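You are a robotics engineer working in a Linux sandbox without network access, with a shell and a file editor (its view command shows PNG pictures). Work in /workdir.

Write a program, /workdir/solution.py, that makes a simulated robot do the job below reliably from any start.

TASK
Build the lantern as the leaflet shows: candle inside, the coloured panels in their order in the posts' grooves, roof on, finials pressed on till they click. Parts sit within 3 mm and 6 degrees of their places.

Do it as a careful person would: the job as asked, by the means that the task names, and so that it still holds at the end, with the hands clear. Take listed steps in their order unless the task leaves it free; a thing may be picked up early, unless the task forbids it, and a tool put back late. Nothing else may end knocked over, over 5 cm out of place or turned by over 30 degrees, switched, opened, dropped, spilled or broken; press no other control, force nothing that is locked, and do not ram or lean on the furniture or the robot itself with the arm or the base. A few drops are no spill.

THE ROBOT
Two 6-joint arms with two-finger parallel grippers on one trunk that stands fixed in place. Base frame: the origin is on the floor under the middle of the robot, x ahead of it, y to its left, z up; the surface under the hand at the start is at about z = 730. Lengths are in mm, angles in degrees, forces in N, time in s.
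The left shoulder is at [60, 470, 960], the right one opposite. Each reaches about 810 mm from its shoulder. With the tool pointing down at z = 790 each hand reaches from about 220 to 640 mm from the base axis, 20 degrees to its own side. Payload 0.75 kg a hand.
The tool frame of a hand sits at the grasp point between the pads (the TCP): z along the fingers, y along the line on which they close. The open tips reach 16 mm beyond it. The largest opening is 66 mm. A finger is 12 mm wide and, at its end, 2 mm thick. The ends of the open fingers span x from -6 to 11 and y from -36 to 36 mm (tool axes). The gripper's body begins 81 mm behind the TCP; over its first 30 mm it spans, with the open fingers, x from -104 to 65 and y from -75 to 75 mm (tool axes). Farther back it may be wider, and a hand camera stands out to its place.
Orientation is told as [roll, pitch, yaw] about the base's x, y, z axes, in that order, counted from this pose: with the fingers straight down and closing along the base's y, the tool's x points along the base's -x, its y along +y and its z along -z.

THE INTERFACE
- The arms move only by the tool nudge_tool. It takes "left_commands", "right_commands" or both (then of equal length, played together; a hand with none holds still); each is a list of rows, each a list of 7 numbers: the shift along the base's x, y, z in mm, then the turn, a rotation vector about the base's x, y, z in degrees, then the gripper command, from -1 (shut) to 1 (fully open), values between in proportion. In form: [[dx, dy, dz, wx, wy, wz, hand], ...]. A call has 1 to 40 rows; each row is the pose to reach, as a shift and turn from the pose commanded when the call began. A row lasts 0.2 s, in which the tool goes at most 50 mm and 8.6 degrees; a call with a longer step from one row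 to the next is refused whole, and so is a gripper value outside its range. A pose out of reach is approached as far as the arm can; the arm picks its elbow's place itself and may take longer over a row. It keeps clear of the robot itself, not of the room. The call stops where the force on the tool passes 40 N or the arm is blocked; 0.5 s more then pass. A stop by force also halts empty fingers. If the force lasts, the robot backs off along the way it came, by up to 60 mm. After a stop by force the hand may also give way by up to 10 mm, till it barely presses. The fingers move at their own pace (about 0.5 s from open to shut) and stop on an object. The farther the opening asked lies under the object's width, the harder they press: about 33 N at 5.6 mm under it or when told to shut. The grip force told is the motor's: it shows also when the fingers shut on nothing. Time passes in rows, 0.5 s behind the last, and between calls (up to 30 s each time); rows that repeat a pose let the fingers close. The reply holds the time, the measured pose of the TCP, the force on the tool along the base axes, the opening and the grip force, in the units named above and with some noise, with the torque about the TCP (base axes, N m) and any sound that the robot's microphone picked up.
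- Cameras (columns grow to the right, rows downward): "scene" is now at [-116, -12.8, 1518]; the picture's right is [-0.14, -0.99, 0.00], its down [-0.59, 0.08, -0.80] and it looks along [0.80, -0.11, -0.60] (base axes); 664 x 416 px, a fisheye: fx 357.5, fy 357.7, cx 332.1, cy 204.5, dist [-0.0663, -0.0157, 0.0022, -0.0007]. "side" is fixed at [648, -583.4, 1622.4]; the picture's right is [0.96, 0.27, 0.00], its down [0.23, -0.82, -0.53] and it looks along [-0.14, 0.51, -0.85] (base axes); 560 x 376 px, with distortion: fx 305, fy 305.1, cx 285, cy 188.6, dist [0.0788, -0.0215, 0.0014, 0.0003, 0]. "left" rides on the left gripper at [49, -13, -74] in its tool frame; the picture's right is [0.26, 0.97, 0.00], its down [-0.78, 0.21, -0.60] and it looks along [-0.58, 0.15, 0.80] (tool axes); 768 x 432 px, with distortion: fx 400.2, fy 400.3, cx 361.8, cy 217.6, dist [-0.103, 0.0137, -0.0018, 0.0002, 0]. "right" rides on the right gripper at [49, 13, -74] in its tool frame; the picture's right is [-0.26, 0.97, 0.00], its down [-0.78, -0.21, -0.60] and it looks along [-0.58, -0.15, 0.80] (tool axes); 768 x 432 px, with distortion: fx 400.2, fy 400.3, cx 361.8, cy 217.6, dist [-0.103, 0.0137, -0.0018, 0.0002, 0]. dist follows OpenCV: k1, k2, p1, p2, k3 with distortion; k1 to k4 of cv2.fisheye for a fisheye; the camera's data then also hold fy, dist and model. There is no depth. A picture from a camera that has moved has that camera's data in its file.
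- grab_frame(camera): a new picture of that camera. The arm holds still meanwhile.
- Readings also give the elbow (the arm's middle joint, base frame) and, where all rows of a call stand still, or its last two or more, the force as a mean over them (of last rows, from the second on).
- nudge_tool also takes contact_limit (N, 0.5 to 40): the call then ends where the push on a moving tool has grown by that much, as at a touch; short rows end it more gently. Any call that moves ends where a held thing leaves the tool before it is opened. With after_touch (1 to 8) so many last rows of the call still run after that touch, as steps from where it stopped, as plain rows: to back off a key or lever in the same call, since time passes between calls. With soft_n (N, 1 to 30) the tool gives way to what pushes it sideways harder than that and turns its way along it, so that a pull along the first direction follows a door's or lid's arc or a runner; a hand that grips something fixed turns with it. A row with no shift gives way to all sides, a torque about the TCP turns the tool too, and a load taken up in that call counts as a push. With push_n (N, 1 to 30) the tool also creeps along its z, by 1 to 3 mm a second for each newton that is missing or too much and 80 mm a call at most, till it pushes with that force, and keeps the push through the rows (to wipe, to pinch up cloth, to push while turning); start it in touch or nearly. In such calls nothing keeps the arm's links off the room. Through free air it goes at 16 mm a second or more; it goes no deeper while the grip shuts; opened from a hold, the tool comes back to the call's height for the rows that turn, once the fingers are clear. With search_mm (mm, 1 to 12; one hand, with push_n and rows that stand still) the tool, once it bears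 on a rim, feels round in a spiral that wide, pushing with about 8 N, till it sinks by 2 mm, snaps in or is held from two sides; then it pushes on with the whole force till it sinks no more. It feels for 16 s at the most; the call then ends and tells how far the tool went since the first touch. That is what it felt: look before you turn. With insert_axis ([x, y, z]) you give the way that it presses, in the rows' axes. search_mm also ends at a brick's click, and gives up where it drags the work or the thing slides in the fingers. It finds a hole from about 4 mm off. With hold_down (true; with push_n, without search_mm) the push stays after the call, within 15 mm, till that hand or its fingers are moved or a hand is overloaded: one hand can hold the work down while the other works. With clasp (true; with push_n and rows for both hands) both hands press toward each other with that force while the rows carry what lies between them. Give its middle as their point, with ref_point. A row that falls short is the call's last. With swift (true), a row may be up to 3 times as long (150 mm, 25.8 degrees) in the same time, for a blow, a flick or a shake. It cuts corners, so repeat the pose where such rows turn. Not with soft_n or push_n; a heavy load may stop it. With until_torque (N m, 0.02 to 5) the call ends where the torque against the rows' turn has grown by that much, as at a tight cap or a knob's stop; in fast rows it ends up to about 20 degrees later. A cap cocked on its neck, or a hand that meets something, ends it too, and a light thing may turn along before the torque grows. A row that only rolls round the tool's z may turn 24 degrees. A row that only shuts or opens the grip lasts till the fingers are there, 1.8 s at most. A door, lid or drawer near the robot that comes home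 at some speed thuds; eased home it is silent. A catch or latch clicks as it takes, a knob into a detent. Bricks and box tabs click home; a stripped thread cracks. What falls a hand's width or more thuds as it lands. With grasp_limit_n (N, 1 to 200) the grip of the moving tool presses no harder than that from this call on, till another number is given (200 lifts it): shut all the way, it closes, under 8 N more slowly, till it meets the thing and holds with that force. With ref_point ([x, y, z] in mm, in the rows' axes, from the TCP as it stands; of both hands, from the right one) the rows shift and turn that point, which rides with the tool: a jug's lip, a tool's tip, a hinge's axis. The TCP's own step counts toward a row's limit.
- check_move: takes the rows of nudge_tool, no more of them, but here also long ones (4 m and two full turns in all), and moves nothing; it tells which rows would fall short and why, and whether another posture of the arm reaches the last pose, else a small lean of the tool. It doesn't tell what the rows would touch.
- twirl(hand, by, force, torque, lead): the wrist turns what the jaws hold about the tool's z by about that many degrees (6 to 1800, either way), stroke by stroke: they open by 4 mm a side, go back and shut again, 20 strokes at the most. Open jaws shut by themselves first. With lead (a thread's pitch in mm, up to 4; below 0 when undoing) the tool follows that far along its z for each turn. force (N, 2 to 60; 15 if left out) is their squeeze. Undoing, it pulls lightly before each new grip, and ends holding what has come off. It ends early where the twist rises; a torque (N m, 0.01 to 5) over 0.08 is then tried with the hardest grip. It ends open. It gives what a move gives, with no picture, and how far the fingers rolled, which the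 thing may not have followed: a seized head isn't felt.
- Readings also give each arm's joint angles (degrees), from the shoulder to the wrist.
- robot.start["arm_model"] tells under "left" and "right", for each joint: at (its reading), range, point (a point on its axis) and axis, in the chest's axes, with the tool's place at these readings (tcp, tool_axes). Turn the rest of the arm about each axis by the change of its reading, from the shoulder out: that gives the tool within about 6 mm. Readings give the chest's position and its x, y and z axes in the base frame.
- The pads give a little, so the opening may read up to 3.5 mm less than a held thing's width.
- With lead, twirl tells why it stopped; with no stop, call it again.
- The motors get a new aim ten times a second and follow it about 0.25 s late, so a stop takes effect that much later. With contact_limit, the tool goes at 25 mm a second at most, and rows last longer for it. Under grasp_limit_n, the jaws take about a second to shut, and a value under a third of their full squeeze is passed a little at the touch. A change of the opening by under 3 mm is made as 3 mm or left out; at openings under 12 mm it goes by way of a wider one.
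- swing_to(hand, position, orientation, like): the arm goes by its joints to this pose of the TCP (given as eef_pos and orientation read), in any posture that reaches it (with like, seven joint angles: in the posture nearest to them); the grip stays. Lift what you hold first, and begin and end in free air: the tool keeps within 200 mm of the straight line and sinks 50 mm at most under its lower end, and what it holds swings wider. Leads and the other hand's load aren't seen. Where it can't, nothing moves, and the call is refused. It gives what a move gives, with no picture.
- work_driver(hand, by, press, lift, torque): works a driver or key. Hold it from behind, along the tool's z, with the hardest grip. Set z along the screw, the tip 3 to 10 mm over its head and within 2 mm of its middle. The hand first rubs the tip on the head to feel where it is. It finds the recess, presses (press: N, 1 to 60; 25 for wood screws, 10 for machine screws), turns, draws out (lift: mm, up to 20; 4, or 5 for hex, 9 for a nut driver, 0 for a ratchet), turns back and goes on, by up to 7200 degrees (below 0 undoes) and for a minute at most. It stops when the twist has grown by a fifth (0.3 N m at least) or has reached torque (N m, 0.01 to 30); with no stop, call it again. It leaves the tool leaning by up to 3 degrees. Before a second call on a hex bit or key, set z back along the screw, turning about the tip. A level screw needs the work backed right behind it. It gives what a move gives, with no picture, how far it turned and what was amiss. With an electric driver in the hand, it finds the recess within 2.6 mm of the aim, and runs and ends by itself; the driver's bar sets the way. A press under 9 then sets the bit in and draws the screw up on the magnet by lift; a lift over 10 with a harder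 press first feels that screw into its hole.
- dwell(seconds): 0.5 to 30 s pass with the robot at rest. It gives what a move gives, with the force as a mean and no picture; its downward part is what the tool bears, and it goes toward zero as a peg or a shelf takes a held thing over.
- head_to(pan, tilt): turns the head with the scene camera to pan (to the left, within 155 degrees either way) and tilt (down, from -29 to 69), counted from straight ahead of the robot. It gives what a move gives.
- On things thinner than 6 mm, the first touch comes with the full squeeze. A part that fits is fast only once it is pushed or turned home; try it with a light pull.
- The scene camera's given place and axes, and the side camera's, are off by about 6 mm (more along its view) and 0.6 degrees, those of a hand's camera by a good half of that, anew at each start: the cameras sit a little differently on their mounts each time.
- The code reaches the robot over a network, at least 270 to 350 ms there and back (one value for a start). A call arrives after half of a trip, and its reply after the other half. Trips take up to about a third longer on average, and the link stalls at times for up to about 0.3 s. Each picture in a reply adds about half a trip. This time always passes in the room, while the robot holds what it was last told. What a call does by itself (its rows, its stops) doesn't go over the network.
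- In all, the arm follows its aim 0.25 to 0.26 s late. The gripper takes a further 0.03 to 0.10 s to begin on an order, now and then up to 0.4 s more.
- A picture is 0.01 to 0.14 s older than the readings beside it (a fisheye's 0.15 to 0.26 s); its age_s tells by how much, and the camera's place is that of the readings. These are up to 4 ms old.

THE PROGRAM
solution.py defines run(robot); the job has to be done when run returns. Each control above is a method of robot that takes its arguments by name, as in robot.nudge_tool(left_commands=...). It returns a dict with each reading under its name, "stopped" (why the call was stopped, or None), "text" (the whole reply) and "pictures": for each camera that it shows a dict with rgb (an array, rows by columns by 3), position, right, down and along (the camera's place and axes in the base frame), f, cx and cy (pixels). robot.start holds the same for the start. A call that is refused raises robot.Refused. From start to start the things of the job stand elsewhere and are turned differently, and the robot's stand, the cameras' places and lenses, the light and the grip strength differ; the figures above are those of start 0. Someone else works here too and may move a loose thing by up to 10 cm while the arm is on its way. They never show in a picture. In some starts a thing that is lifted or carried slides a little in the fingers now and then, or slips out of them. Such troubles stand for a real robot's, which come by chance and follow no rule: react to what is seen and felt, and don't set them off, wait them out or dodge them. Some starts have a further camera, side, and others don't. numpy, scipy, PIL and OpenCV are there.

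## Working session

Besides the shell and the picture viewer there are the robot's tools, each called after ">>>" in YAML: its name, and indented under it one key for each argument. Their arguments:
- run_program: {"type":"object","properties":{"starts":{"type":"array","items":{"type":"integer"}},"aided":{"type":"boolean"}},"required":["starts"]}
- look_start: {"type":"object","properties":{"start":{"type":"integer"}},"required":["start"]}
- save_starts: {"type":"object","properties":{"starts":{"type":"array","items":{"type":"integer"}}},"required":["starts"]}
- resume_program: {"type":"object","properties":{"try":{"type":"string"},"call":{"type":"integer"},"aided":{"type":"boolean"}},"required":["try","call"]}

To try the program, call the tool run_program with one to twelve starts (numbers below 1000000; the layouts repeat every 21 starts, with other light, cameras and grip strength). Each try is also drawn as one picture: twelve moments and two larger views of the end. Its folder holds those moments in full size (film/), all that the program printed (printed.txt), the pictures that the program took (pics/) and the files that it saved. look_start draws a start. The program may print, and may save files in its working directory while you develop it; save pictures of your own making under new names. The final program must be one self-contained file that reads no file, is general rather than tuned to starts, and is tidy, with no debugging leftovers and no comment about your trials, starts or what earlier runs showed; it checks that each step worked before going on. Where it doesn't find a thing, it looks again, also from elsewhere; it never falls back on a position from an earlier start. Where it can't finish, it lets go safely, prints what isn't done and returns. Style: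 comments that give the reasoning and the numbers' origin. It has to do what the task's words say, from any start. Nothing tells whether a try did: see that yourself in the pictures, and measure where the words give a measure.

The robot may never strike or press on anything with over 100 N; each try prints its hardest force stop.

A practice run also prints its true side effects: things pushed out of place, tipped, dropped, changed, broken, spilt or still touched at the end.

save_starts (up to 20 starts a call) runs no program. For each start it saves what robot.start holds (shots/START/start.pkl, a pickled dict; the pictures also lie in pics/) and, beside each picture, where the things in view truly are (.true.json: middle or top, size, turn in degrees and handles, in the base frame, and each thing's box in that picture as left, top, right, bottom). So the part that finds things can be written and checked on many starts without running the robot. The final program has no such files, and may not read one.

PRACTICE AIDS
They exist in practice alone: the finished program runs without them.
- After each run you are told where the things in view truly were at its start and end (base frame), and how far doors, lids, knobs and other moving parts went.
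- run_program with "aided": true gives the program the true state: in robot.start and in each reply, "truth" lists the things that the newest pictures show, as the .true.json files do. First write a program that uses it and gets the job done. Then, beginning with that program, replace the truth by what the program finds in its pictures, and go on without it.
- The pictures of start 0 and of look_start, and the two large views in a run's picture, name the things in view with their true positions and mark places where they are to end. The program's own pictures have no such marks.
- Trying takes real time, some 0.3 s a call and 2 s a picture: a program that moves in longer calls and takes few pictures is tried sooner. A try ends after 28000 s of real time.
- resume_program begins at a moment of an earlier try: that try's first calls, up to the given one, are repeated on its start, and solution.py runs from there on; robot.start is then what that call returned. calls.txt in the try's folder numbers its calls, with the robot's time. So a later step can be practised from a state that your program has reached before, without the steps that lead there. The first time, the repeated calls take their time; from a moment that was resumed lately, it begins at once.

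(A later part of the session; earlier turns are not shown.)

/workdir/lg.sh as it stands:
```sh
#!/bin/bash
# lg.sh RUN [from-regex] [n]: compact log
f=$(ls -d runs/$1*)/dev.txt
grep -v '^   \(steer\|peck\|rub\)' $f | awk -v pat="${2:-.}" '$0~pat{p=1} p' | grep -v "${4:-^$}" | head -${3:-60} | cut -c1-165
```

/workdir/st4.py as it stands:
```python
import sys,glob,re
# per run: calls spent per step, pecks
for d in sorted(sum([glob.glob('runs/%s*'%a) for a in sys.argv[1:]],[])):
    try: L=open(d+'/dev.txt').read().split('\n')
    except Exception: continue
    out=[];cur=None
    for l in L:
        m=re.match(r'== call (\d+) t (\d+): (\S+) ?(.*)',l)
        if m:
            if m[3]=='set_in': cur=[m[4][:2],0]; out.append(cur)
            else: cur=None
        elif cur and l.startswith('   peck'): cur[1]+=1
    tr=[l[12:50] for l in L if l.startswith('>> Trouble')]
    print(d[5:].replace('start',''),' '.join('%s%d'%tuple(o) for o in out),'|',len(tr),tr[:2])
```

>>> run_program:
  starts: [130,132,131,133,139,140,141,142,143,144,145,146]
  aided: true

```text
start 130: the program ran to its end; ended at 1670 s after 975 calls; force stops 0; side effects: none; picture: runs/040_start130/film.png
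truly, at the start (base frame, mm): lantern base middle [528.0, -97.0, 741.0], turned -90.0 degrees; candle holder middle [419.0, 180.0, 747.0], turned 72.0 degrees; battery candle middle [503.0, 262.0, 754.0], turned 146.0 degrees; grooved post middle [593.0, 253.0, 812.0], turned -90.0 degrees; red panel middle [572.0, -282.0, 792.0], turned -94.0 degrees; grooved post middle [593.0, 193.0, 812.0], turned 0.0 degrees; yellow panel middle [484.0, -276.0, 792.0], turned -94.0 degrees; grooved post middle [593.0, 133.0, 812.0], turned 0.0 degrees; green panel middle [616.0, -285.0, 792.0], turned -94.0 degrees; grooved post middle [593.0, 73.0, 812.0], turned -90.0 degrees; blue panel middle [528.0, -279.0, 792.0], turned -94.0 degrees; domed roof middle [543.0, -420.0, 766.0], turned -94.0 degrees; brass finial middle [473.0, 123.0, 751.0], turned -90.0 degrees; brass finial middle [473.0, 68.0, 751.0], turned -90.0 degrees; brass finial middle [525.0, 123.0, 751.0], turned -90.0 degrees; brass finial middle [525.0, 68.0, 751.0], turned -90.0 degrees
truly, at the end (base frame, mm): lantern base middle [318.0, -10.0, 741.0], turned -91.0 degrees; candle holder middle [317.0, -11.0, 753.0], turned 57.0 degrees; battery candle middle [317.0, -11.0, 779.0], turned 41.0 degrees; grooved post middle [268.0, 41.0, 813.0], turned -91.0 degrees; red panel middle [268.0, -9.0, 808.0], turned -91.0 degrees; grooved post middle [367.0, -61.0, 813.0], turned 89.0 degrees; yellow panel middle [317.0, -59.0, 808.0], turned 179.0 degrees; grooved post middle [267.0, -59.0, 812.0], turned -1.0 degrees; green panel middle [368.0, -10.0, 808.0], turned -90.0 degrees; grooved post middle [368.0, 40.0, 812.0], turned 179.0 degrees; blue panel middle [318.0, 41.0, 808.0], turned 179.0 degrees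; domed roof middle [317.0, -10.0, 897.0], turned -1.0 degrees; brass finial middle [268.0, 42.0, 891.0], turned -106.0 degrees; brass finial middle [368.0, 40.0, 891.0], turned -126.0 degrees; brass finial middle [267.0, -59.0, 891.0], turned -136.0 degrees; brass finial middle [368.0, -61.0, 891.0], turned -106.0 degrees
The lantern is built.
cpu 179 s, 197 pictures, last: done, press [15, 27, 30, 27]

start 132: the program ran to its end; ended at 1814 s after 1026 calls; force stops 0; side effects: none; picture: runs/040_start132/film.png
truly, at the start (base frame, mm): lantern base middle [559.0, -82.0, 741.0], turned -86.0 degrees; candle holder middle [419.0, 198.0, 747.0], turned -56.0 degrees; battery candle middle [288.0, 233.0, 748.0], turned 146.0 degrees; grooved post middle [593.0, 253.0, 812.0], turned -90.0 degrees; red panel middle [558.0, -277.0, 792.0], turned -90.0 degrees; grooved post middle [593.0, 193.0, 812.0], turned 0.0 degrees; yellow panel middle [470.0, -277.0, 792.0], turned -90.0 degrees; grooved post middle [593.0, 133.0, 812.0], turned 0.0 degrees; green panel middle [602.0, -277.0, 792.0], turned -90.0 degrees; grooved post middle [593.0, 73.0, 812.0], turned -90.0 degrees; blue panel middle [514.0, -277.0, 792.0], turned -90.0 degrees; domed roof middle [538.0, -417.0, 766.0], turned -90.0 degrees; brass finial middle [473.0, 123.0, 751.0], turned -90.0 degrees; brass finial middle [473.0, 68.0, 751.0], turned -90.0 degrees; brass finial middle [525.0, 123.0, 751.0], turned -90.0 degrees; brass finial middle [525.0, 68.0, 751.0], turned -90.0 degrees
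truly, at the end (base frame, mm): lantern base middle [316.0, -10.0, 741.0], turned -91.0 degrees; candle holder middle [317.0, -11.0, 753.0], turned -74.0 degrees; battery candle middle [318.0, -11.0, 779.0], turned 114.0 degrees; grooved post middle [267.0, 41.0, 813.0], turned -92.0 degrees; red panel middle [266.0, -9.0, 808.0], turned -92.0 degrees; grooved post middle [365.0, -62.0, 813.0], turned 89.0 degrees; yellow panel middle [315.0, -61.0, 808.0], turned 178.0 degrees; grooved post middle [265.0, -59.0, 812.0], turned -1.0 degrees; green panel middle [367.0, -11.0, 808.0], turned -91.0 degrees; grooved post middle [367.0, 39.0, 812.0], turned 179.0 degrees; blue panel middle [317.0, 40.0, 808.0], turned 178.0 degrees; domed roof middle [316.0, -10.0, 897.0], turned -1.0 degrees; brass finial middle [367.0, 39.0, 891.0], turned -106.0 degrees; brass finial middle [267.0, 42.0, 891.0], turned -126.0 degrees; brass finial middle [265.0, -59.0, 891.0], turned -136.0 degrees; brass finial middle [365.0, -62.0, 891.0], turned -107.0 degrees
The lantern is built.
cpu 201 s, 217 pictures, last: done, press [16, 8, 27, 24]

start 131: the program ran to its end; ended at 772 s after 402 calls; force stops 0; side effects: none; picture: runs/040_start131/film.png
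truly, at the start (base frame, mm): lantern base middle [552.0, -124.0, 741.0], turned -89.0 degrees; candle holder middle [475.0, 283.0, 751.0], turned 89.0 degrees; battery candle middle [357.0, 205.0, 748.0], turned -119.0 degrees; grooved post middle [593.0, 253.0, 812.0], turned -90.0 degrees; red panel middle [568.0, -283.0, 792.0], turned -90.0 degrees; grooved post middle [593.0, 193.0, 812.0], turned 0.0 degrees; yellow panel middle [480.0, -283.0, 792.0], turned -90.0 degrees; grooved post middle [593.0, 133.0, 812.0], turned 0.0 degrees; green panel middle [612.0, -283.0, 792.0], turned -90.0 degrees; grooved post middle [593.0, 73.0, 812.0], turned -90.0 degrees; blue panel middle [524.0, -283.0, 792.0], turned -90.0 degrees; domed roof middle [548.0, -423.0, 766.0], turned -90.0 degrees; brass finial middle [473.0, 123.0, 751.0], turned -90.0 degrees; brass finial middle [473.0, 68.0, 751.0], turned -90.0 degrees; brass finial middle [525.0, 123.0, 751.0], turned -90.0 degrees; brass finial middle [525.0, 68.0, 751.0], turned -90.0 degrees
truly, at the end (base frame, mm): lantern base middle [316.0, -13.0, 741.0], turned -90.0 degrees; candle holder middle [315.0, -13.0, 753.0], turned 74.0 degrees; battery candle middle [314.0, -13.0, 779.0], turned -149.0 degrees; grooved post middle [593.0, 253.0, 812.0], turned -90.0 degrees; red panel middle [568.0, -283.0, 792.0], turned -90.0 degrees; grooved post middle [593.0, 193.0, 812.0], turned 0.0 degrees; yellow panel middle [480.0, -283.0, 792.0], turned -90.0 degrees; grooved post middle [593.0, 133.0, 812.0], turned 0.0 degrees; green panel middle [612.0, -283.0, 792.0], turned -90.0 degrees; grooved post middle [593.0, 73.0, 812.0], turned -90.0 degrees; blue panel middle [524.0, -283.0, 792.0], turned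 -90.0 degrees; domed roof middle [548.0, -423.0, 766.0], turned -90.0 degrees; brass finial middle [473.0, 123.0, 751.0], turned -90.0 degrees; brass finial middle [473.0, 68.0, 751.0], turned -90.0 degrees; brass finial middle [525.0, 123.0, 751.0], turned -90.0 degrees; brass finial middle [525.0, 68.0, 751.0], turned -90.0 degrees
Trouble: the candle does not sit right
Trouble: the candle is not where it was
Trouble: the candle is nowhere to be seen
Trouble: the candle is nowhere to be seen
Trouble: the candle is nowhere to be seen
Trouble: the candle is nowhere to be seen
Trouble: the candle is nowhere to be seen
Trouble: the candle is nowhere to be seen
Not done: a candle is not in place; a post is not in place; a post is not in place; a post is not in place; a post is not in place; a blue panel is not in place; a green panel is not in place; a yellow panel is not in place; a red panel is not in place; a roof is not in place; a finial is not in place; a finial is not in place; a finial is not in place; a finial is not in place; not all finials have clicked
cpu 47 s, 115 pictures, last: take candle, press None

start 133: the program ran to its end; ended at 2461 s after 1359 calls; force stops 0; side effects: none; picture: runs/040_start133/film.png
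truly, at the start (base frame, mm): lantern base middle [554.0, -115.0, 741.0], turned -83.0 degrees; candle holder middle [484.0, 352.0, 745.0], turned -100.0 degrees; battery candle middle [382.0, 223.0, 748.0], turned 177.0 degrees; grooved post middle [593.0, 253.0, 812.0], turned -90.0 degrees; red panel middle [566.0, -282.0, 792.0], turned -89.0 degrees; grooved post middle [593.0, 193.0, 812.0], turned 0.0 degrees; yellow panel middle [478.0, -283.0, 792.0], turned -89.0 degrees; grooved post middle [593.0, 133.0, 812.0], turned 0.0 degrees; green panel middle [610.0, -281.0, 792.0], turned -89.0 degrees; grooved post middle [593.0, 73.0, 812.0], turned -90.0 degrees; blue panel middle [522.0, -282.0, 792.0], turned -89.0 degrees; domed roof middle [548.0, -422.0, 766.0], turned -89.0 degrees; brass finial middle [473.0, 123.0, 751.0], turned -90.0 degrees; brass finial middle [473.0, 68.0, 751.0], turned -90.0 degrees; brass finial middle [525.0, 123.0, 751.0], turned -90.0 degrees; brass finial middle [525.0, 68.0, 751.0], turned -90.0 degrees
truly, at the end (base frame, mm): lantern base middle [319.0, -9.0, 741.0], turned -86.0 degrees; candle holder middle [320.0, -9.0, 753.0], turned -144.0 degrees; battery candle middle [320.0, -8.0, 779.0], turned 167.0 degrees; grooved post middle [266.0, 37.0, 813.0], turned -86.0 degrees; red panel middle [269.0, -13.0, 808.0], turned -86.0 degrees; grooved post middle [373.0, -57.0, 813.0], turned 94.0 degrees; yellow panel middle [323.0, -59.0, 808.0], turned -176.0 degrees; grooved post middle [273.0, -63.0, 812.0], turned 4.0 degrees; green panel middle [370.0, -7.0, 808.0], turned -86.0 degrees; grooved post middle [366.0, 44.0, 812.0], turned -177.0 degrees; blue panel middle [316.0, 41.0, 808.0], turned -176.0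 degrees; domed roof middle [320.0, -9.0, 897.0], turned 4.0 degrees; brass finial middle [366.0, 44.0, 891.0], turned -130.0 degrees; brass finial middle [266.0, 38.0, 891.0], turned -131.0 degrees; brass finial middle [273.0, -63.0, 891.0], turned -132.0 degrees; brass finial middle [373.0, -57.0, 891.0], turned -85.0 degrees
Trouble: the post did not go in
The lantern is built.
cpu 239 s, 310 pictures, last: done, press [29, 15, 18, 25]

start 139: the program ran to its end; ended at 2182 s after 1238 calls; force stops 0; side effects: none; picture: runs/040_start139/film.png
truly, at the start (base frame, mm): lantern base middle [571.0, -111.0, 741.0], turned -89.0 degrees; candle holder middle [287.0, 199.0, 745.0], turned 51.0 degrees; battery candle middle [478.0, 206.0, 754.0], turned -70.0 degrees; grooved post middle [593.0, 253.0, 812.0], turned -90.0 degrees; red panel middle [558.0, -277.0, 792.0], turned -90.0 degrees; grooved post middle [593.0, 193.0, 812.0], turned 0.0 degrees; yellow panel middle [470.0, -277.0, 792.0], turned -90.0 degrees; grooved post middle [593.0, 133.0, 812.0], turned 0.0 degrees; green panel middle [602.0, -277.0, 792.0], turned -90.0 degrees; grooved post middle [593.0, 73.0, 812.0], turned -90.0 degrees; blue panel middle [514.0, -277.0, 792.0], turned -90.0 degrees; domed roof middle [538.0, -417.0, 766.0], turned -90.0 degrees; brass finial middle [473.0, 123.0, 751.0], turned -90.0 degrees; brass finial middle [473.0, 68.0, 751.0], turned -90.0 degrees; brass finial middle [525.0, 123.0, 751.0], turned -90.0 degrees; brass finial middle [525.0, 68.0, 751.0], turned -90.0 degrees
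truly, at the end (base frame, mm): lantern base middle [315.0, 3.0, 741.0], turned -87.0 degrees; candle holder middle [316.0, 4.0, 753.0], turned -12.0 degrees; battery candle middle [315.0, 3.0, 779.0], turned -174.0 degrees; grooved post middle [263.0, 51.0, 812.0], turned -87.0 degrees; red panel middle [265.0, 0.0, 808.0], turned -87.0 degrees; grooved post middle [368.0, -45.0, 812.0], turned 94.0 degrees; yellow panel middle [318.0, -48.0, 808.0], turned -177.0 degrees; grooved post middle [268.0, -49.0, 812.0], turned 3.0 degrees; green panel middle [365.0, 6.0, 808.0], turned -87.0 degrees; grooved post middle [362.0, 56.0, 812.0], turned -176.0 degrees; blue panel middle [313.0, 53.0, 808.0], turned -177.0 degrees; domed roof middle [315.0, 3.0, 897.0], turned 3.0 degrees; brass finial middle [362.0, 56.0, 891.0], turned -103.0 degrees; brass finial middle [268.0, -49.0, 891.0], turned -118.0 degrees; brass finial middle [263.0, 51.0, 891.0], turned -114.0 degrees; brass finial middle [368.0, -45.0, 891.0], turned -102.0 degrees
Trouble: the holder is not where it was
Trouble: the candle does not sit right
Trouble: the candle does not sit right
Trouble: the roof sticks
The lantern is built.
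cpu 213 s, 256 pictures, last: done, press [29, 22, 26, 22]

start 140: the program ran to its end; ended at 1814 s after 1075 calls; force stops 0; side effects: none; picture: runs/040_start140/film.png
truly, at the start (base frame, mm): lantern base middle [590.0, -114.0, 741.0], turned -95.0 degrees; candle holder middle [501.0, 353.0, 745.0], turned 95.0 degrees; battery candle middle [390.0, 196.0, 748.0], turned 107.0 degrees; grooved post middle [593.0, 253.0, 812.0], turned -90.0 degrees; red panel middle [558.0, -277.0, 792.0], turned -90.0 degrees; grooved post middle [593.0, 193.0, 812.0], turned 0.0 degrees; yellow panel middle [470.0, -277.0, 792.0], turned -90.0 degrees; grooved post middle [593.0, 133.0, 812.0], turned 0.0 degrees; green panel middle [602.0, -277.0, 792.0], turned -90.0 degrees; grooved post middle [593.0, 73.0, 812.0], turned -90.0 degrees; blue panel middle [514.0, -277.0, 792.0], turned -90.0 degrees; domed roof middle [538.0, -417.0, 766.0], turned -90.0 degrees; brass finial middle [473.0, 123.0, 751.0], turned -90.0 degrees; brass finial middle [473.0, 68.0, 751.0], turned -90.0 degrees; brass finial middle [525.0, 123.0, 751.0], turned -90.0 degrees; brass finial middle [525.0, 68.0, 751.0], turned -90.0 degrees
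truly, at the end (base frame, mm): lantern base middle [317.0, -15.0, 741.0], turned -90.0 degrees; candle holder middle [317.0, -15.0, 753.0], turned 49.0 degrees; battery candle middle [317.0, -15.0, 779.0], turned 122.0 degrees; grooved post middle [267.0, 35.0, 813.0], turned -90.0 degrees; red panel middle [267.0, -15.0, 808.0], turned -89.0 degrees; grooved post middle [368.0, -65.0, 813.0], turned 91.0 degrees; yellow panel middle [317.0, -66.0, 808.0], turned -180.0 degrees; grooved post middle [267.0, -65.0, 812.0], turned 1.0 degrees; green panel middle [368.0, -14.0, 808.0], turned -90.0 degrees; grooved post middle [367.0, 36.0, 812.0], turned -180.0 degrees; blue panel middle [317.0, 35.0, 808.0], turned -179.0 degrees; domed roof middle [317.0, -16.0, 897.0], turned 0.0 degrees; brass finial middle [267.0, 35.0, 891.0], turned -136.0 degrees; brass finial middle [267.0, -65.0, 891.0], turned -90.0 degrees; brass finial middle [367.0, 36.0, 891.0], turned -105.0 degrees; brass finial middle [367.0, -64.0, 891.0], turned -104.0 degrees
Trouble: the candle does not sit right
The lantern is built.
cpu 180 s, 218 pictures, last: done, press [20, 17, 3, 15]

start 141: the program ran to its end; ended at 1740 s after 974 calls; force stops 0; side effects: none; picture: runs/040_start141/film.png
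truly, at the start (base frame, mm): lantern base middle [543.0, -103.0, 741.0], turned -92.0 degrees; candle holder middle [419.0, 250.0, 747.0], turned 118.0 degrees; battery candle middle [331.0, 326.0, 748.0], turned 98.0 degrees; grooved post middle [593.0, 253.0, 812.0], turned -90.0 degrees; red panel middle [533.0, -277.0, 792.0], turned -90.0 degrees; grooved post middle [593.0, 193.0, 812.0], turned 0.0 degrees; yellow panel middle [445.0, -277.0, 792.0], turned -90.0 degrees; grooved post middle [593.0, 133.0, 812.0], turned 0.0 degrees; green panel middle [577.0, -277.0, 792.0], turned -90.0 degrees; grooved post middle [593.0, 73.0, 812.0], turned -90.0 degrees; blue panel middle [489.0, -277.0, 792.0], turned -90.0 degrees; domed roof middle [514.0, -417.0, 766.0], turned -90.0 degrees; brass finial middle [473.0, 123.0, 751.0], turned -90.0 degrees; brass finial middle [473.0, 68.0, 751.0], turned -90.0 degrees; brass finial middle [525.0, 123.0, 751.0], turned -90.0 degrees; brass finial middle [525.0, 68.0, 751.0], turned -90.0 degrees
truly, at the end (base frame, mm): lantern base middle [314.0, -5.0, 741.0], turned -90.0 degrees; candle holder middle [313.0, -5.0, 753.0], turned 79.0 degrees; battery candle middle [314.0, -5.0, 779.0], turned 68.0 degrees; grooved post middle [263.0, 45.0, 812.0], turned -89.0 degrees; red panel middle [263.0, -5.0, 808.0], turned -89.0 degrees; grooved post middle [364.0, -55.0, 813.0], turned 90.0 degrees; yellow panel middle [314.0, -56.0, 808.0], turned 180.0 degrees; grooved post middle [264.0, -55.0, 812.0], turned 0.0 degrees; green panel middle [364.0, -5.0, 808.0], turned -90.0 degrees; grooved post middle [363.0, 45.0, 812.0], turned -180.0 degrees; blue panel middle [313.0, 46.0, 808.0], turned -180.0 degrees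; domed roof middle [314.0, -5.0, 897.0], turned 1.0 degrees; brass finial middle [263.0, 45.0, 891.0], turned -105.0 degrees; brass finial middle [264.0, -55.0, 891.0], turned -104.0 degrees; brass finial middle [363.0, 45.0, 891.0], turned -104.0 degrees; brass finial middle [365.0, -55.0, 891.0], turned -105.0 degrees
The lantern is built.
cpu 176 s, 194 pictures, last: done, press [16, 26, 26, 20]

start 142: the program ran to its end; ended at 1897 s after 1077 calls; force stops 0; side effects: none; picture: runs/040_start142/film.png
truly, at the start (base frame, mm): lantern base middle [575.0, -99.0, 741.0], turned -90.0 degrees; candle holder middle [488.0, 348.0, 745.0], turned 48.0 degrees; battery candle middle [324.0, 228.0, 748.0], turned -151.0 degrees; grooved post middle [593.0, 253.0, 812.0], turned -90.0 degrees; red panel middle [549.0, -282.0, 792.0], turned -87.0 degrees; grooved post middle [593.0, 193.0, 812.0], turned 0.0 degrees; yellow panel middle [461.0, -286.0, 792.0], turned -87.0 degrees; grooved post middle [593.0, 133.0, 812.0], turned 0.0 degrees; green panel middle [593.0, -280.0, 792.0], turned -87.0 degrees; grooved post middle [593.0, 73.0, 812.0], turned -90.0 degrees; blue panel middle [505.0, -284.0, 792.0], turned -87.0 degrees; domed roof middle [536.0, -423.0, 766.0], turned -87.0 degrees; brass finial middle [473.0, 123.0, 751.0], turned -90.0 degrees; brass finial middle [473.0, 68.0, 751.0], turned -90.0 degrees; brass finial middle [525.0, 123.0, 751.0], turned -90.0 degrees; brass finial middle [525.0, 68.0, 751.0], turned -90.0 degrees
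truly, at the end (base frame, mm): lantern base middle [307.0, -13.0, 741.0], turned -90.0 degrees; candle holder middle [307.0, -14.0, 753.0], turned -6.0 degrees; battery candle middle [307.0, -13.0, 779.0], turned -167.0 degrees; grooved post middle [256.0, 36.0, 813.0], turned -90.0 degrees; red panel middle [256.0, -14.0, 808.0], turned -90.0 degrees; grooved post middle [357.0, -64.0, 813.0], turned 90.0 degrees; yellow panel middle [306.0, -64.0, 808.0], turned 180.0 degrees; grooved post middle [257.0, -64.0, 812.0], turned 0.0 degrees; green panel middle [358.0, -14.0, 808.0], turned -90.0 degrees; grooved post middle [357.0, 36.0, 812.0], turned -179.0 degrees; blue panel middle [307.0, 37.0, 808.0], turned -180.0 degrees; domed roof middle [307.0, -14.0, 897.0], turned 0.0 degrees; brass finial middle [357.0, 36.0, 891.0], turned -105.0 degrees; brass finial middle [257.0, -64.0, 891.0], turned -121.0 degrees; brass finial middle [256.0, 37.0, 891.0], turned -115.0 degrees; brass finial middle [357.0, -64.0, 891.0], turned -109.0 degrees
Trouble: the candle does not sit right
Trouble: the left hand has no free way
Trouble: the finial is not where it was
The lantern is built.
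cpu 204 s, 231 pictures, last: done, press [16, 19, 18, 13]

start 143: the program ran to its end; ended at 1623 s after 899 calls; force stops 0; side effects: none; picture: runs/040_start143/film.png
truly, at the start (base frame, mm): lantern base middle [551.0, -95.0, 741.0], turned -86.0 degrees; candle holder middle [321.0, 261.0, 745.0], turned 13.0 degrees; battery candle middle [494.0, 253.0, 754.0], turned -28.0 degrees; grooved post middle [593.0, 253.0, 812.0], turned -90.0 degrees; red panel middle [558.0, -277.0, 792.0], turned -90.0 degrees; grooved post middle [593.0, 193.0, 812.0], turned 0.0 degrees; yellow panel middle [470.0, -277.0, 792.0], turned -90.0 degrees; grooved post middle [593.0, 133.0, 812.0], turned 0.0 degrees; green panel middle [602.0, -277.0, 792.0], turned -90.0 degrees; grooved post middle [593.0, 73.0, 812.0], turned -90.0 degrees; blue panel middle [514.0, -277.0, 792.0], turned -90.0 degrees; domed roof middle [538.0, -417.0, 766.0], turned -90.0 degrees; brass finial middle [473.0, 123.0, 751.0], turned -90.0 degrees; brass finial middle [473.0, 68.0, 751.0], turned -90.0 degrees; brass finial middle [525.0, 123.0, 751.0], turned -90.0 degrees; brass finial middle [525.0, 68.0, 751.0], turned -90.0 degrees
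truly, at the end (base frame, mm): lantern base middle [322.0, -10.0, 741.0], turned -92.0 degrees; candle holder middle [323.0, -11.0, 753.0], turned -4.0 degrees; battery candle middle [323.0, -11.0, 779.0], turned -150.0 degrees; grooved post middle [274.0, 42.0, 813.0], turned -92.0 degrees; red panel middle [271.0, -8.0, 808.0], turned -92.0 degrees; grooved post middle [371.0, -62.0, 813.0], turned 88.0 degrees; yellow panel middle [320.0, -60.0, 808.0], turned 178.0 degrees; grooved post middle [270.0, -58.0, 812.0], turned -2.0 degrees; green panel middle [373.0, -12.0, 808.0], turned -92.0 degrees; grooved post middle [374.0, 38.0, 812.0], turned 178.0 degrees; blue panel middle [324.0, 41.0, 808.0], turned 178.0 degrees; domed roof middle [322.0, -10.0, 897.0], turned -2.0 degrees; brass finial middle [274.0, 42.0, 891.0], turned -139.0 degrees; brass finial middle [374.0, 38.0, 891.0], turned -108.0 degrees; brass finial middle [270.0, -58.0, 891.0], turned -137.0 degrees; brass finial middle [371.0, -62.0, 891.0], turned -107.0 degrees
The lantern is built.
cpu 180 s, 192 pictures, last: done, press [19, 20, 19, 19]

start 144: the program ran to its end; ended at 1831 s after 1052 calls; force stops 0; side effects: none; picture: runs/040_start144/film.png
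truly, at the start (base frame, mm): lantern base middle [562.0, -91.0, 741.0], turned -76.0 degrees; candle holder middle [373.0, 249.0, 745.0], turned 141.0 degrees; battery candle middle [467.0, 252.0, 754.0], turned -58.0 degrees; grooved post middle [593.0, 253.0, 812.0], turned -90.0 degrees; red panel middle [538.0, -275.0, 792.0], turned -89.0 degrees; grooved post middle [593.0, 193.0, 812.0], turned 0.0 degrees; yellow panel middle [450.0, -277.0, 792.0], turned -89.0 degrees; grooved post middle [593.0, 133.0, 812.0], turned 0.0 degrees; green panel middle [582.0, -275.0, 792.0], turned -89.0 degrees; grooved post middle [593.0, 73.0, 812.0], turned -90.0 degrees; blue panel middle [494.0, -276.0, 792.0], turned -89.0 degrees; domed roof middle [521.0, -416.0, 766.0], turned -89.0 degrees; brass finial middle [473.0, 123.0, 751.0], turned -90.0 degrees; brass finial middle [473.0, 68.0, 751.0], turned -90.0 degrees; brass finial middle [525.0, 123.0, 751.0], turned -90.0 degrees; brass finial middle [525.0, 68.0, 751.0], turned -90.0 degrees
truly, at the end (base frame, mm): lantern base middle [309.0, -11.0, 741.0], turned -91.0 degrees; candle holder middle [308.0, -12.0, 753.0], turned 125.0 degrees; battery candle middle [308.0, -13.0, 779.0], turned -75.0 degrees; grooved post middle [259.0, 39.0, 812.0], turned -90.0 degrees; red panel middle [259.0, -11.0, 808.0], turned -91.0 degrees; grooved post middle [358.0, -62.0, 812.0], turned 90.0 degrees; yellow panel middle [308.0, -62.0, 808.0], turned 179.0 degrees; grooved post middle [258.0, -61.0, 812.0], turned -1.0 degrees; green panel middle [359.0, -12.0, 808.0], turned -91.0 degrees; grooved post middle [359.0, 38.0, 812.0], turned 179.0 degrees; blue panel middle [309.0, 39.0, 808.0], turned 179.0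 degrees; domed roof middle [309.0, -11.0, 897.0], turned -1.0 degrees; brass finial middle [259.0, 40.0, 891.0], turned -104.0 degrees; brass finial middle [258.0, -61.0, 891.0], turned -150.0 degrees; brass finial middle [359.0, 38.0, 891.0], turned -74.0 degrees; brass finial middle [358.0, -62.0, 891.0], turned -106.0 degrees
Trouble: the base is not where it was
The lantern is built.
cpu 185 s, 218 pictures, last: done, press [25, 28, 30, 8]

start 145: the program ran to its end; ended at 1810 s after 1006 calls; force stops 0; side effects: none; picture: runs/040_start145/film.png
truly, at the start (base frame, mm): lantern base middle [552.0, -110.0, 741.0], turned -84.0 degrees; candle holder middle [343.0, 254.0, 745.0], turned 58.0 degrees; battery candle middle [498.0, 193.0, 754.0], turned -90.0 degrees; grooved post middle [593.0, 253.0, 812.0], turned -90.0 degrees; red panel middle [556.0, -282.0, 792.0], turned -91.0 degrees; grooved post middle [593.0, 193.0, 812.0], turned 0.0 degrees; yellow panel middle [468.0, -281.0, 792.0], turned -91.0 degrees; grooved post middle [593.0, 133.0, 812.0], turned 0.0 degrees; green panel middle [600.0, -282.0, 792.0], turned -91.0 degrees; grooved post middle [593.0, 73.0, 812.0], turned -90.0 degrees; blue panel middle [512.0, -281.0, 792.0], turned -91.0 degrees; domed roof middle [535.0, -421.0, 766.0], turned -91.0 degrees; brass finial middle [473.0, 123.0, 751.0], turned -90.0 degrees; brass finial middle [473.0, 68.0, 751.0], turned -90.0 degrees; brass finial middle [525.0, 123.0, 751.0], turned -90.0 degrees; brass finial middle [525.0, 68.0, 751.0], turned -90.0 degrees
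truly, at the end (base frame, mm): lantern base middle [317.0, 2.0, 741.0], turned -90.0 degrees; candle holder middle [318.0, 2.0, 753.0], turned 42.0 degrees; battery candle middle [317.0, 4.0, 779.0], turned -90.0 degrees; grooved post middle [266.0, 52.0, 812.0], turned -91.0 degrees; red panel middle [266.0, 2.0, 808.0], turned -90.0 degrees; grooved post middle [367.0, -48.0, 812.0], turned 88.0 degrees; yellow panel middle [316.0, -48.0, 808.0], turned -180.0 degrees; grooved post middle [267.0, -48.0, 812.0], turned 0.0 degrees; green panel middle [368.0, 2.0, 808.0], turned -90.0 degrees; grooved post middle [367.0, 52.0, 812.0], turned 180.0 degrees; blue panel middle [316.0, 52.0, 808.0], turned -179.0 degrees; domed roof middle [317.0, 2.0, 897.0], turned 0.0 degrees; brass finial middle [266.0, 52.0, 891.0], turned -106.0 degrees; brass finial middle [367.0, 52.0, 891.0], turned -137.0 degrees; brass finial middle [267.0, -48.0, 891.0], turned -137.0 degrees; brass finial middle [367.0, -48.0, 891.0], turned -92.0 degrees
Trouble: the base is not where it was
The lantern is built.
cpu 182 s, 195 pictures, last: done, press [30, 20, 30, 29]

start 146: the program ran to its end; ended at 1941 s after 1121 calls; force stops 0; side effects: none; picture: runs/040_start146/film.png
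truly, at the start (base frame, mm): lantern base middle [591.0, -98.0, 741.0], turned -177.0 degrees; candle holder middle [304.0, 189.0, 745.0], turned 35.0 degrees; battery candle middle [498.0, 193.0, 754.0], turned -90.0 degrees; grooved post middle [593.0, 253.0, 812.0], turned -90.0 degrees; red panel middle [552.0, -279.0, 792.0], turned -92.0 degrees; grooved post middle [593.0, 193.0, 812.0], turned 0.0 degrees; yellow panel middle [464.0, -276.0, 792.0], turned -92.0 degrees; grooved post middle [593.0, 133.0, 812.0], turned 0.0 degrees; green panel middle [596.0, -281.0, 792.0], turned -92.0 degrees; grooved post middle [593.0, 73.0, 812.0], turned -90.0 degrees; blue panel middle [508.0, -278.0, 792.0], turned -92.0 degrees; domed roof middle [526.0, -418.0, 766.0], turned -92.0 degrees; brass finial middle [473.0, 123.0, 751.0], turned -90.0 degrees; brass finial middle [473.0, 68.0, 751.0], turned -90.0 degrees; brass finial middle [525.0, 123.0, 751.0], turned -90.0 degrees; brass finial middle [525.0, 68.0, 751.0], turned -90.0 degrees
truly, at the end (base frame, mm): lantern base middle [313.0, -1.0, 741.0], turned 178.0 degrees; candle holder middle [313.0, -1.0, 753.0], turned 20.0 degrees; battery candle middle [313.0, -1.0, 779.0], turned 159.0 degrees; grooved post middle [264.0, 50.0, 812.0], turned -92.0 degrees; red panel middle [262.0, 1.0, 808.0], turned -92.0 degrees; grooved post middle [361.0, -53.0, 812.0], turned 88.0 degrees; yellow panel middle [311.0, -52.0, 808.0], turned 178.0 degrees; grooved post middle [261.0, -50.0, 812.0], turned -2.0 degrees; green panel middle [362.0, -2.0, 808.0], turned -92.0 degrees; grooved post middle [364.0, 47.0, 812.0], turned 179.0 degrees; blue panel middle [313.0, 49.0, 808.0], turned 178.0 degrees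; domed roof middle [313.0, -1.0, 897.0], turned -1.0 degrees; brass finial middle [264.0, 50.0, 891.0], turned -107.0 degrees; brass finial middle [364.0, 47.0, 891.0], turned -92.0 degrees; brass finial middle [261.0, -50.0, 891.0], turned -107.0 degrees; brass finial middle [361.0, -53.0, 891.0], turned -112.0 degrees
Trouble: the candle is not where it was
Trouble: the roof sticks
Trouble: the roof sticks
The lantern is built.
cpu 204 s, 238 pictures, last: done, press [18, 4, 18, 23]
```

```bash
cd /workdir; python3 st4.py 040 | cut -c1-120; grep -h 'RESULT candle' runs/040*/dev.txt | tr '\n' ' '; ./lg.sh 040_start131 'set_in candle' 60 | tail -36
```

```text
040_130 ho1 ca1 po1 po1 po1 po1 bl2 gr2 ye2 re2 ro1 fi1 fi1 fi2 fi1 | 0 []
040_131 ho1 ca1 | 8 ['the candle does not sit right (call 14', 'the candle is not where it was (call 1']
040_132 ho1 ca1 po1 po1 po1 po1 bl2 gr2 ye2 re2 ro2 fi1 fi2 fi1 fi1 | 0 []
040_133 ho1 ca1 po6 po0 po2 po1 po1 po1 bl2 gr2 ye2 re2 ro3 fi1 fi2 fi6 fi1 | 1 ['the post did not go in (call 335)']
040_139 ho1 ca1 ca1 ca1 po1 po1 po2 po1 bl2 gr2 ye2 re2 ro1 ro0 ro1 fi1 fi2 fi1 fi1 | 4 ['the holder is not where it was
040_140 ho3 ca1 ca1 po1 po1 po1 po1 bl2 gr2 ye2 re2 ro1 fi1 fi1 fi1 fi1 | 1 ['the candle does not sit right (call 19']
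040_141 ho1 ca1 po1 po1 po1 po1 bl2 gr2 ye2 re4 ro1 fi1 fi1 fi1 fi1 | 0 []
040_142 ho1 ca1 ca1 po1 po1 po1 po1 bl2 gr2 ye2 re2 ro1 fi1 fi1 fi2 fi3 | 3 ['the candle does not sit right (call 15', '
040_143 ho1 ca1 po1 po1 po1 po1 bl2 gr2 ye2 re2 ro1 fi1 fi1 fi1 fi1 | 0 []
040_144 ho1 ca2 po1 po1 po1 po1 bl2 gr4 ye2 re2 ro1 fi2 fi1 fi1 fi1 | 1 ['the base is not where it was (call 39)']
040_145 ho1 ca1 po1 po1 po1 po1 bl2 gr2 ye2 re2 ro1 fi1 fi1 fi1 fi1 | 1 ['the base is not where it was (call 12)']
040_146 ho1 ca1 po1 po1 po1 po1 bl2 gr2 ye2 re2 ro1 ro0 ro3 ro0 ro1 fi1 fi1 fi1 fi1 | 3 ['the candle is not where it was
  RESULT candle [1.6 0.1 0.8]   RESULT candle [2.2 0.4 0.6]   RESULT candle [ 2.5 -2.7  1. ]   RESULT candle [ 1.8 -0.9  0.9]   RESULT candle [2.  0.  0.7]   RESULT candle [2.1 0.3 0.8]   RESULT candle [ 2.4 -2.8  1.2]   RESULT candle [2.2 0.4 0.9]   RESULT candle [ 1.8 -3.3  0.9]   RESULT candle [ 1.2 -0.2  0.7]   RESULT candle [2.1 0.4 0.9]   RESULT candle [ 2.3 -2.8  1.2]   RESULT candle [0.8 0.  0.2]   RESULT candle [ 1.4 -0.7  0.9]   RESULT candle [ 2.  -0.1  0.3]   RESULT candle [ 3.1 -2.2  1.1]   RESULT candle [0.6 0.5 0.4]   RESULT candle [ 1.  -0.7  0.6]   RESULT candle [ 0.8 -1.   0.9]   RESULT candle [1.6 0.5 1.1]   RESULT candle [ 1.4 -0.5  1. ]    pic 28 base: True found 0.96 surprise 2.0 n 132 move [ 0.1  0.3  0.  -0.  -0.  -0. ] 
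   pic 27 holder: True found 0.89 surprise 0.3 n 137 move [ 0. -0.  0.  0. -0. -0.] 
   pic 28 holder: True found 0.90 surprise 1.2 n 105 move [ 0.1 -0.  -0.  -0.1 -0.  -0. ] 
   pic 27 candle: True found 0.94 surprise 1.7 n 91 move [ 0.1 -0.1  0.3 -0.4 -0.7 -0. ] 
   pic 28 candle: True found 0.76 surprise 2.0 n 110 move [-0.1  0.1 -0.2  0.2  0.4 -0. ] 
   look off [-2.8 -1.5 10.6 -0.4 -0.1 -0. ] h 10.6 a 3.2 F [-0.6  0.2  0.9] call 120
   pic 29 whole: True found 0.83 surprise 0.5 n 278 move [-0.4  0.4 -0.1 -0.   0.   0.1] 
   pic 29 base: True found 0.81 surprise 0.5 n 449 move [ 0.1 -0.   0.   0.   0.  -0. ] 
   pic 30 whole: True found 0.92 surprise 0.8 n 110 move [-0.1 -0.4  0.2  0.1 -0.3  0.1] 
   pic 30 base: True found 0.98 surprise 1.4 n 132 move [ 0.1 -0.1 -0.  -0.1 -0.  -0.1] 
   pic 29 holder: True found 0.83 surprise 1.0 n 116 move [-0.2 -0.   0.1 -0.2 -0.4  0. ] 
   pic 30 holder: True found 0.91 surprise 2.9 n 97 move [ 0.  -0.3  0.1  0.4  0.1  0.2] 
   pic 29 candle: True found 0.88 surprise 0.7 n 60 move [-0.1  0.1 -0.1 -0.3 -0.8 -0. ] 
   pic 30 candle: True found 0.80 surprise 3.4 n 84 move [-0.1 -0.1 -0.1  0.3  1.1  0. ] 
   look off [-2.1 -0.   1.2 -0.6  0.1  0.1] h 1.2 a 2.1 F [ 0.4 -2.8  4.2] call 129
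   pic 31 whole: True found 0.81 surprise 0.5 n 278 move [-0.2  0.3 -0.2 -0.  -0.   0. ] 
   pic 31 base: True found 0.80 surprise 0.9 n 447 move [-0.   0.  -0.1 -0.   0.   0. ] 
   pic 32 whole: True found 0.93 surprise 0.4 n 110 move [ 0.1  0.1  0.1 -0.1 -0.1  0. ] 
   pic 32 base: True found 0.94 surprise 2.1 n 131 move [ 0.1  0.1  0.1 -0.  -0.  -0. ] 
   pic 31 holder: True found 0.84 surprise 0.9 n 116 move [ 0.   0.   0.1  0.  -0.  -0. ] 
   pic 32 holder: True found 0.90 surprise 0.8 n 97 move [ 0.1  0.  -0.   0.  -0.1  0.1] 
   pic 31 candle: True found 0.92 surprise 1.4 n 61 move [ 0.3 -0.2 -0.1 -0.1 -0.6 -0. ] 
   pic 32 candle: True found 0.78 surprise 2.7 n 84 move [-0.2  0.2 -0.1  0.2  0.6  0. ] 
   look off [-2.1 -0.   1.1 -0.5  0.1  0.1] h 1.1 a 2.1 F [ 0.4 -2.8  4.2] call 131
   pic 33 whole: True found 0.81 surprise 0.3 n 319 move [-0.2  0.3 -0.1 -0.  -0.  -0. ] 
   pic 33 base: True found 0.82 surprise 0.2 n 452 move [-0. -0.  0.  0.  0.  0.] 
   pic 33 holder: True found 0.91 surprise 0.9 n 142 move [ 0.   0.   0.  -0.2  0.  -0. ] 
   pic 33 candle: True found 0.99 surprise 1.6 n 80 move [-1.2 -0.9  0.3  0.  -0.8  0. ] 
  RESULT candle [2.2 0.4 0.6]
   pic 34 whole: True found 0.82 surprise 0.5 n 319 move [-0.3 -0.1 -0.4  0.2  0.1 -0. ] 
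   pic 34 base: True found 0.84 surprise 0.9 n 439 move [-0.2 -0.1  0.2  0.1  0.1 -0. ] 
   pic 34 holder: True found 0.90 surprise 1.8 n 145 move [ 0.   0.  -0.2 -0.1 -0.2  0. ] 
   pic 34 candle: True found 0.96 surprise 1.9 n 86 move [ 2.8 -0.4 -3.1  0.3  1.5 -0. ] 
  RESULT candle [ 2.5 -2.7  1. ]
>> Trouble: the candle does not sit right (call 143)
== call 143 t 263: take candle
```

```bash
cd /workdir; for s in 131 139 140 142; do echo $s; awk '/set_in candle/{p=1} p' runs/040_start$s/dev.txt | grep -v '   pic ' | awk '/RESULT/{print; exit} {print}' | tail -9 | cut -c1-120; done; cat q2.py | head -20
```

```text
131
   steer off [-0.2  0.7  1.6 -0.8 -0.2 -0. ] h 1.6 a 0.8 F [ 0.4 -2.8  4.2] call 127
   look off [-2.1 -0.   1.2 -0.6  0.1  0.1] h 1.2 a 2.1 F [ 0.4 -2.8  4.2] call 129
   peck off [-2.1 -0.   1.2 -0.6  0.1  0.1] h 1.2 a 2.1 F [ 0.4 -2.8  4.2] call 129
   look off [-2.1 -0.   1.1 -0.5  0.1  0.1] h 1.1 a 2.1 F [ 0.4 -2.8  4.2] call 131
   steer off [ 0.   1.4  1.3 -0.4  0.3  0.1] h 1.3 a 1.4 F [-5.8  9.9  1.7] call 132
   steer off [ 0.6  1.1  1.4 -0.3  0.4  0.1] h 1.4 a 1.2 F [-5.  10.9  2.9] call 133
   steer off [ 0.7 -0.   1.5 -0.3  0.3 -0. ] h 1.5 a 0.7 F [-5.9 10.9  2. ] call 134
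   steer off [-0.5 -0.3  1.6 -0.1  0.4  0.1] h 1.6 a 0.5 F [-4.5 10.   0.5] call 135
  RESULT candle [2.2 0.4 0.6]
139
   look off [-1.   2.2  2.3  1.   0.8 -0.1] h 2.3 a 2.4 F [-4.9  7.3  1.2] call 151
   steer off [ 0.8 -1.5  1.9  0.7  0.7 -0.2] h 1.9 a 1.7 F [-5.7  8.9  1. ] call 152
   steer off [-0.  -1.   1.1  0.1  0.3  0.3] h 1.1 a 1.0 F [  6.3 -10.3  -0.2] call 153
   steer off [ 0.4 -0.6  1.2  0.1  0.3  0.3] h 1.2 a 0.7 F [ 2.7 -6.7 -2.5] call 154
   steer off [ 0.7 -0.1  1.   0.1  0.3  0.3] h 1.0 a 0.8 F [ 4.3 -7.6 -3.5] call 155
   steer off [-0.3  1.   0.8  0.3  0.3  0.3] h 0.8 a 1.1 F [  6.6 -10.6  -3.1] call 156
   steer off [-0.6  0.3  2.1  0.3  0.3  0.3] h 2.1 a 0.7 F [-0.4  2.3 -2.9] call 157
   steer off [-0.1  0.4  2.4  0.2  0.3  0.3] h 2.4 a 0.4 F [  5.3 -10.1  -2.3] call 158
  RESULT candle [2.1 0.3 0.8]
140
   steer off [ 0.4 -0.5 10.2  0.3  0.4 -0.1] h 10.2 a 0.6 F [-0.2  1.1 -0.7] call 176
   steer off [ 0.2  0.1  7.7  0.2  0.4 -0. ] h 7.7 a 0.3 F [ 2.6 -6.   1.3] call 177
   steer off [ 0.  -0.   5.4  0.   0.3 -0. ] h 5.4 a 0.1 F [ 1.8 -3.9  0.9] call 178
   steer off [-0.5  0.3  1.6 -0.2  0.1 -0.1] h 1.6 a 0.5 F [ 3.6 -6.6  8.4] call 179
   look off [ 0.   1.7  1.5 -0.2  0.2 -0.1] h 1.5 a 1.7 F [ 3.6 -6.6  8.4] call 181
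   peck off [ 0.   1.7  1.5 -0.2  0.2 -0.1] h 1.5 a 1.7 F [ 3.6 -6.6  8.4] call 181
   look off [-0.   1.7  1.5 -0.2  0.2 -0.1] h 1.5 a 1.7 F [ 3.6 -6.6  8.4] call 183
   steer off [-0.5  0.4  1.5 -0.2  0.3 -0.2] h 1.5 a 0.6 F [-3.5  9.9  2.8] call 184
  RESULT candle [2.1 0.4 0.9]
142
   steer off [-0.3 -0.1  3.9 -0.6 -0.5  0.3] h 3.9 a 0.3 F [ 0.7 -3.3  1.2] call 135
   steer off [ 0.2 -0.3  1.  -0.8 -0.6  0.2] h 1.0 a 0.4 F [ 2.6 -4.4 12.4] call 136
   look off [-0.3 -1.4  0.8  0.4  0.4  0.3] h 0.8 a 1.4 F [ 2.6 -4.4 12.4] call 138
   peck off [-0.3 -1.4  0.8  0.4  0.4  0.3] h 0.8 a 1.4 F [ 2.6 -4.4 12.4] call 138
   look off [-0.2 -1.5  0.8  0.4  0.4  0.3] h 0.8 a 1.5 F [ 2.6 -4.4 12.4] call 140
   steer off [-0.5  0.8  1.2  0.6  0.5  0.3] h 1.2 a 0.9 F [-4.1  6.7  2.7] call 141
   steer off [-0.4  1.   1.2  0.7  0.6  0.3] h 1.2 a 1.1 F [-5.4  8.8  3.6] call 142
   steer off [0.  0.3 1.2 0.6 0.5 0.3] h 1.2 a 0.3 F [-3.8  8.6  5.5] call 143
  RESULT candle [ 2.  -0.1  0.3]
import sys,pickle,glob,numpy as np,os
np.set_printoptions(suppress=True,linewidth=200,precision=1)
for f in sorted(sum((glob.glob(f'runs/{p}*/log.pkl') for p in sys.argv[1:]),[])):
    L=pickle.load(open(f,'rb')); rows=[]
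    m=[k['n'] for k in L['marks'] if 'post' in k['text']][0]
    for c in L['calls']:
        T={t['name'].split()[-1]:t for t in c['r'].get('truth') or []}
        if c['n']>m and all(k in T for k in('base','holder','candle')):
            b,h,k=(np.array(T[n]['centre'][:2]) for n in('base','holder','candle')); rows.append([*(h-b),*(k-h),*(k-b)])
    rows=np.array(rows); print(f[5:17],len(rows),rows[:10].mean(0),rows[-len(rows)//3:].mean(0))
```

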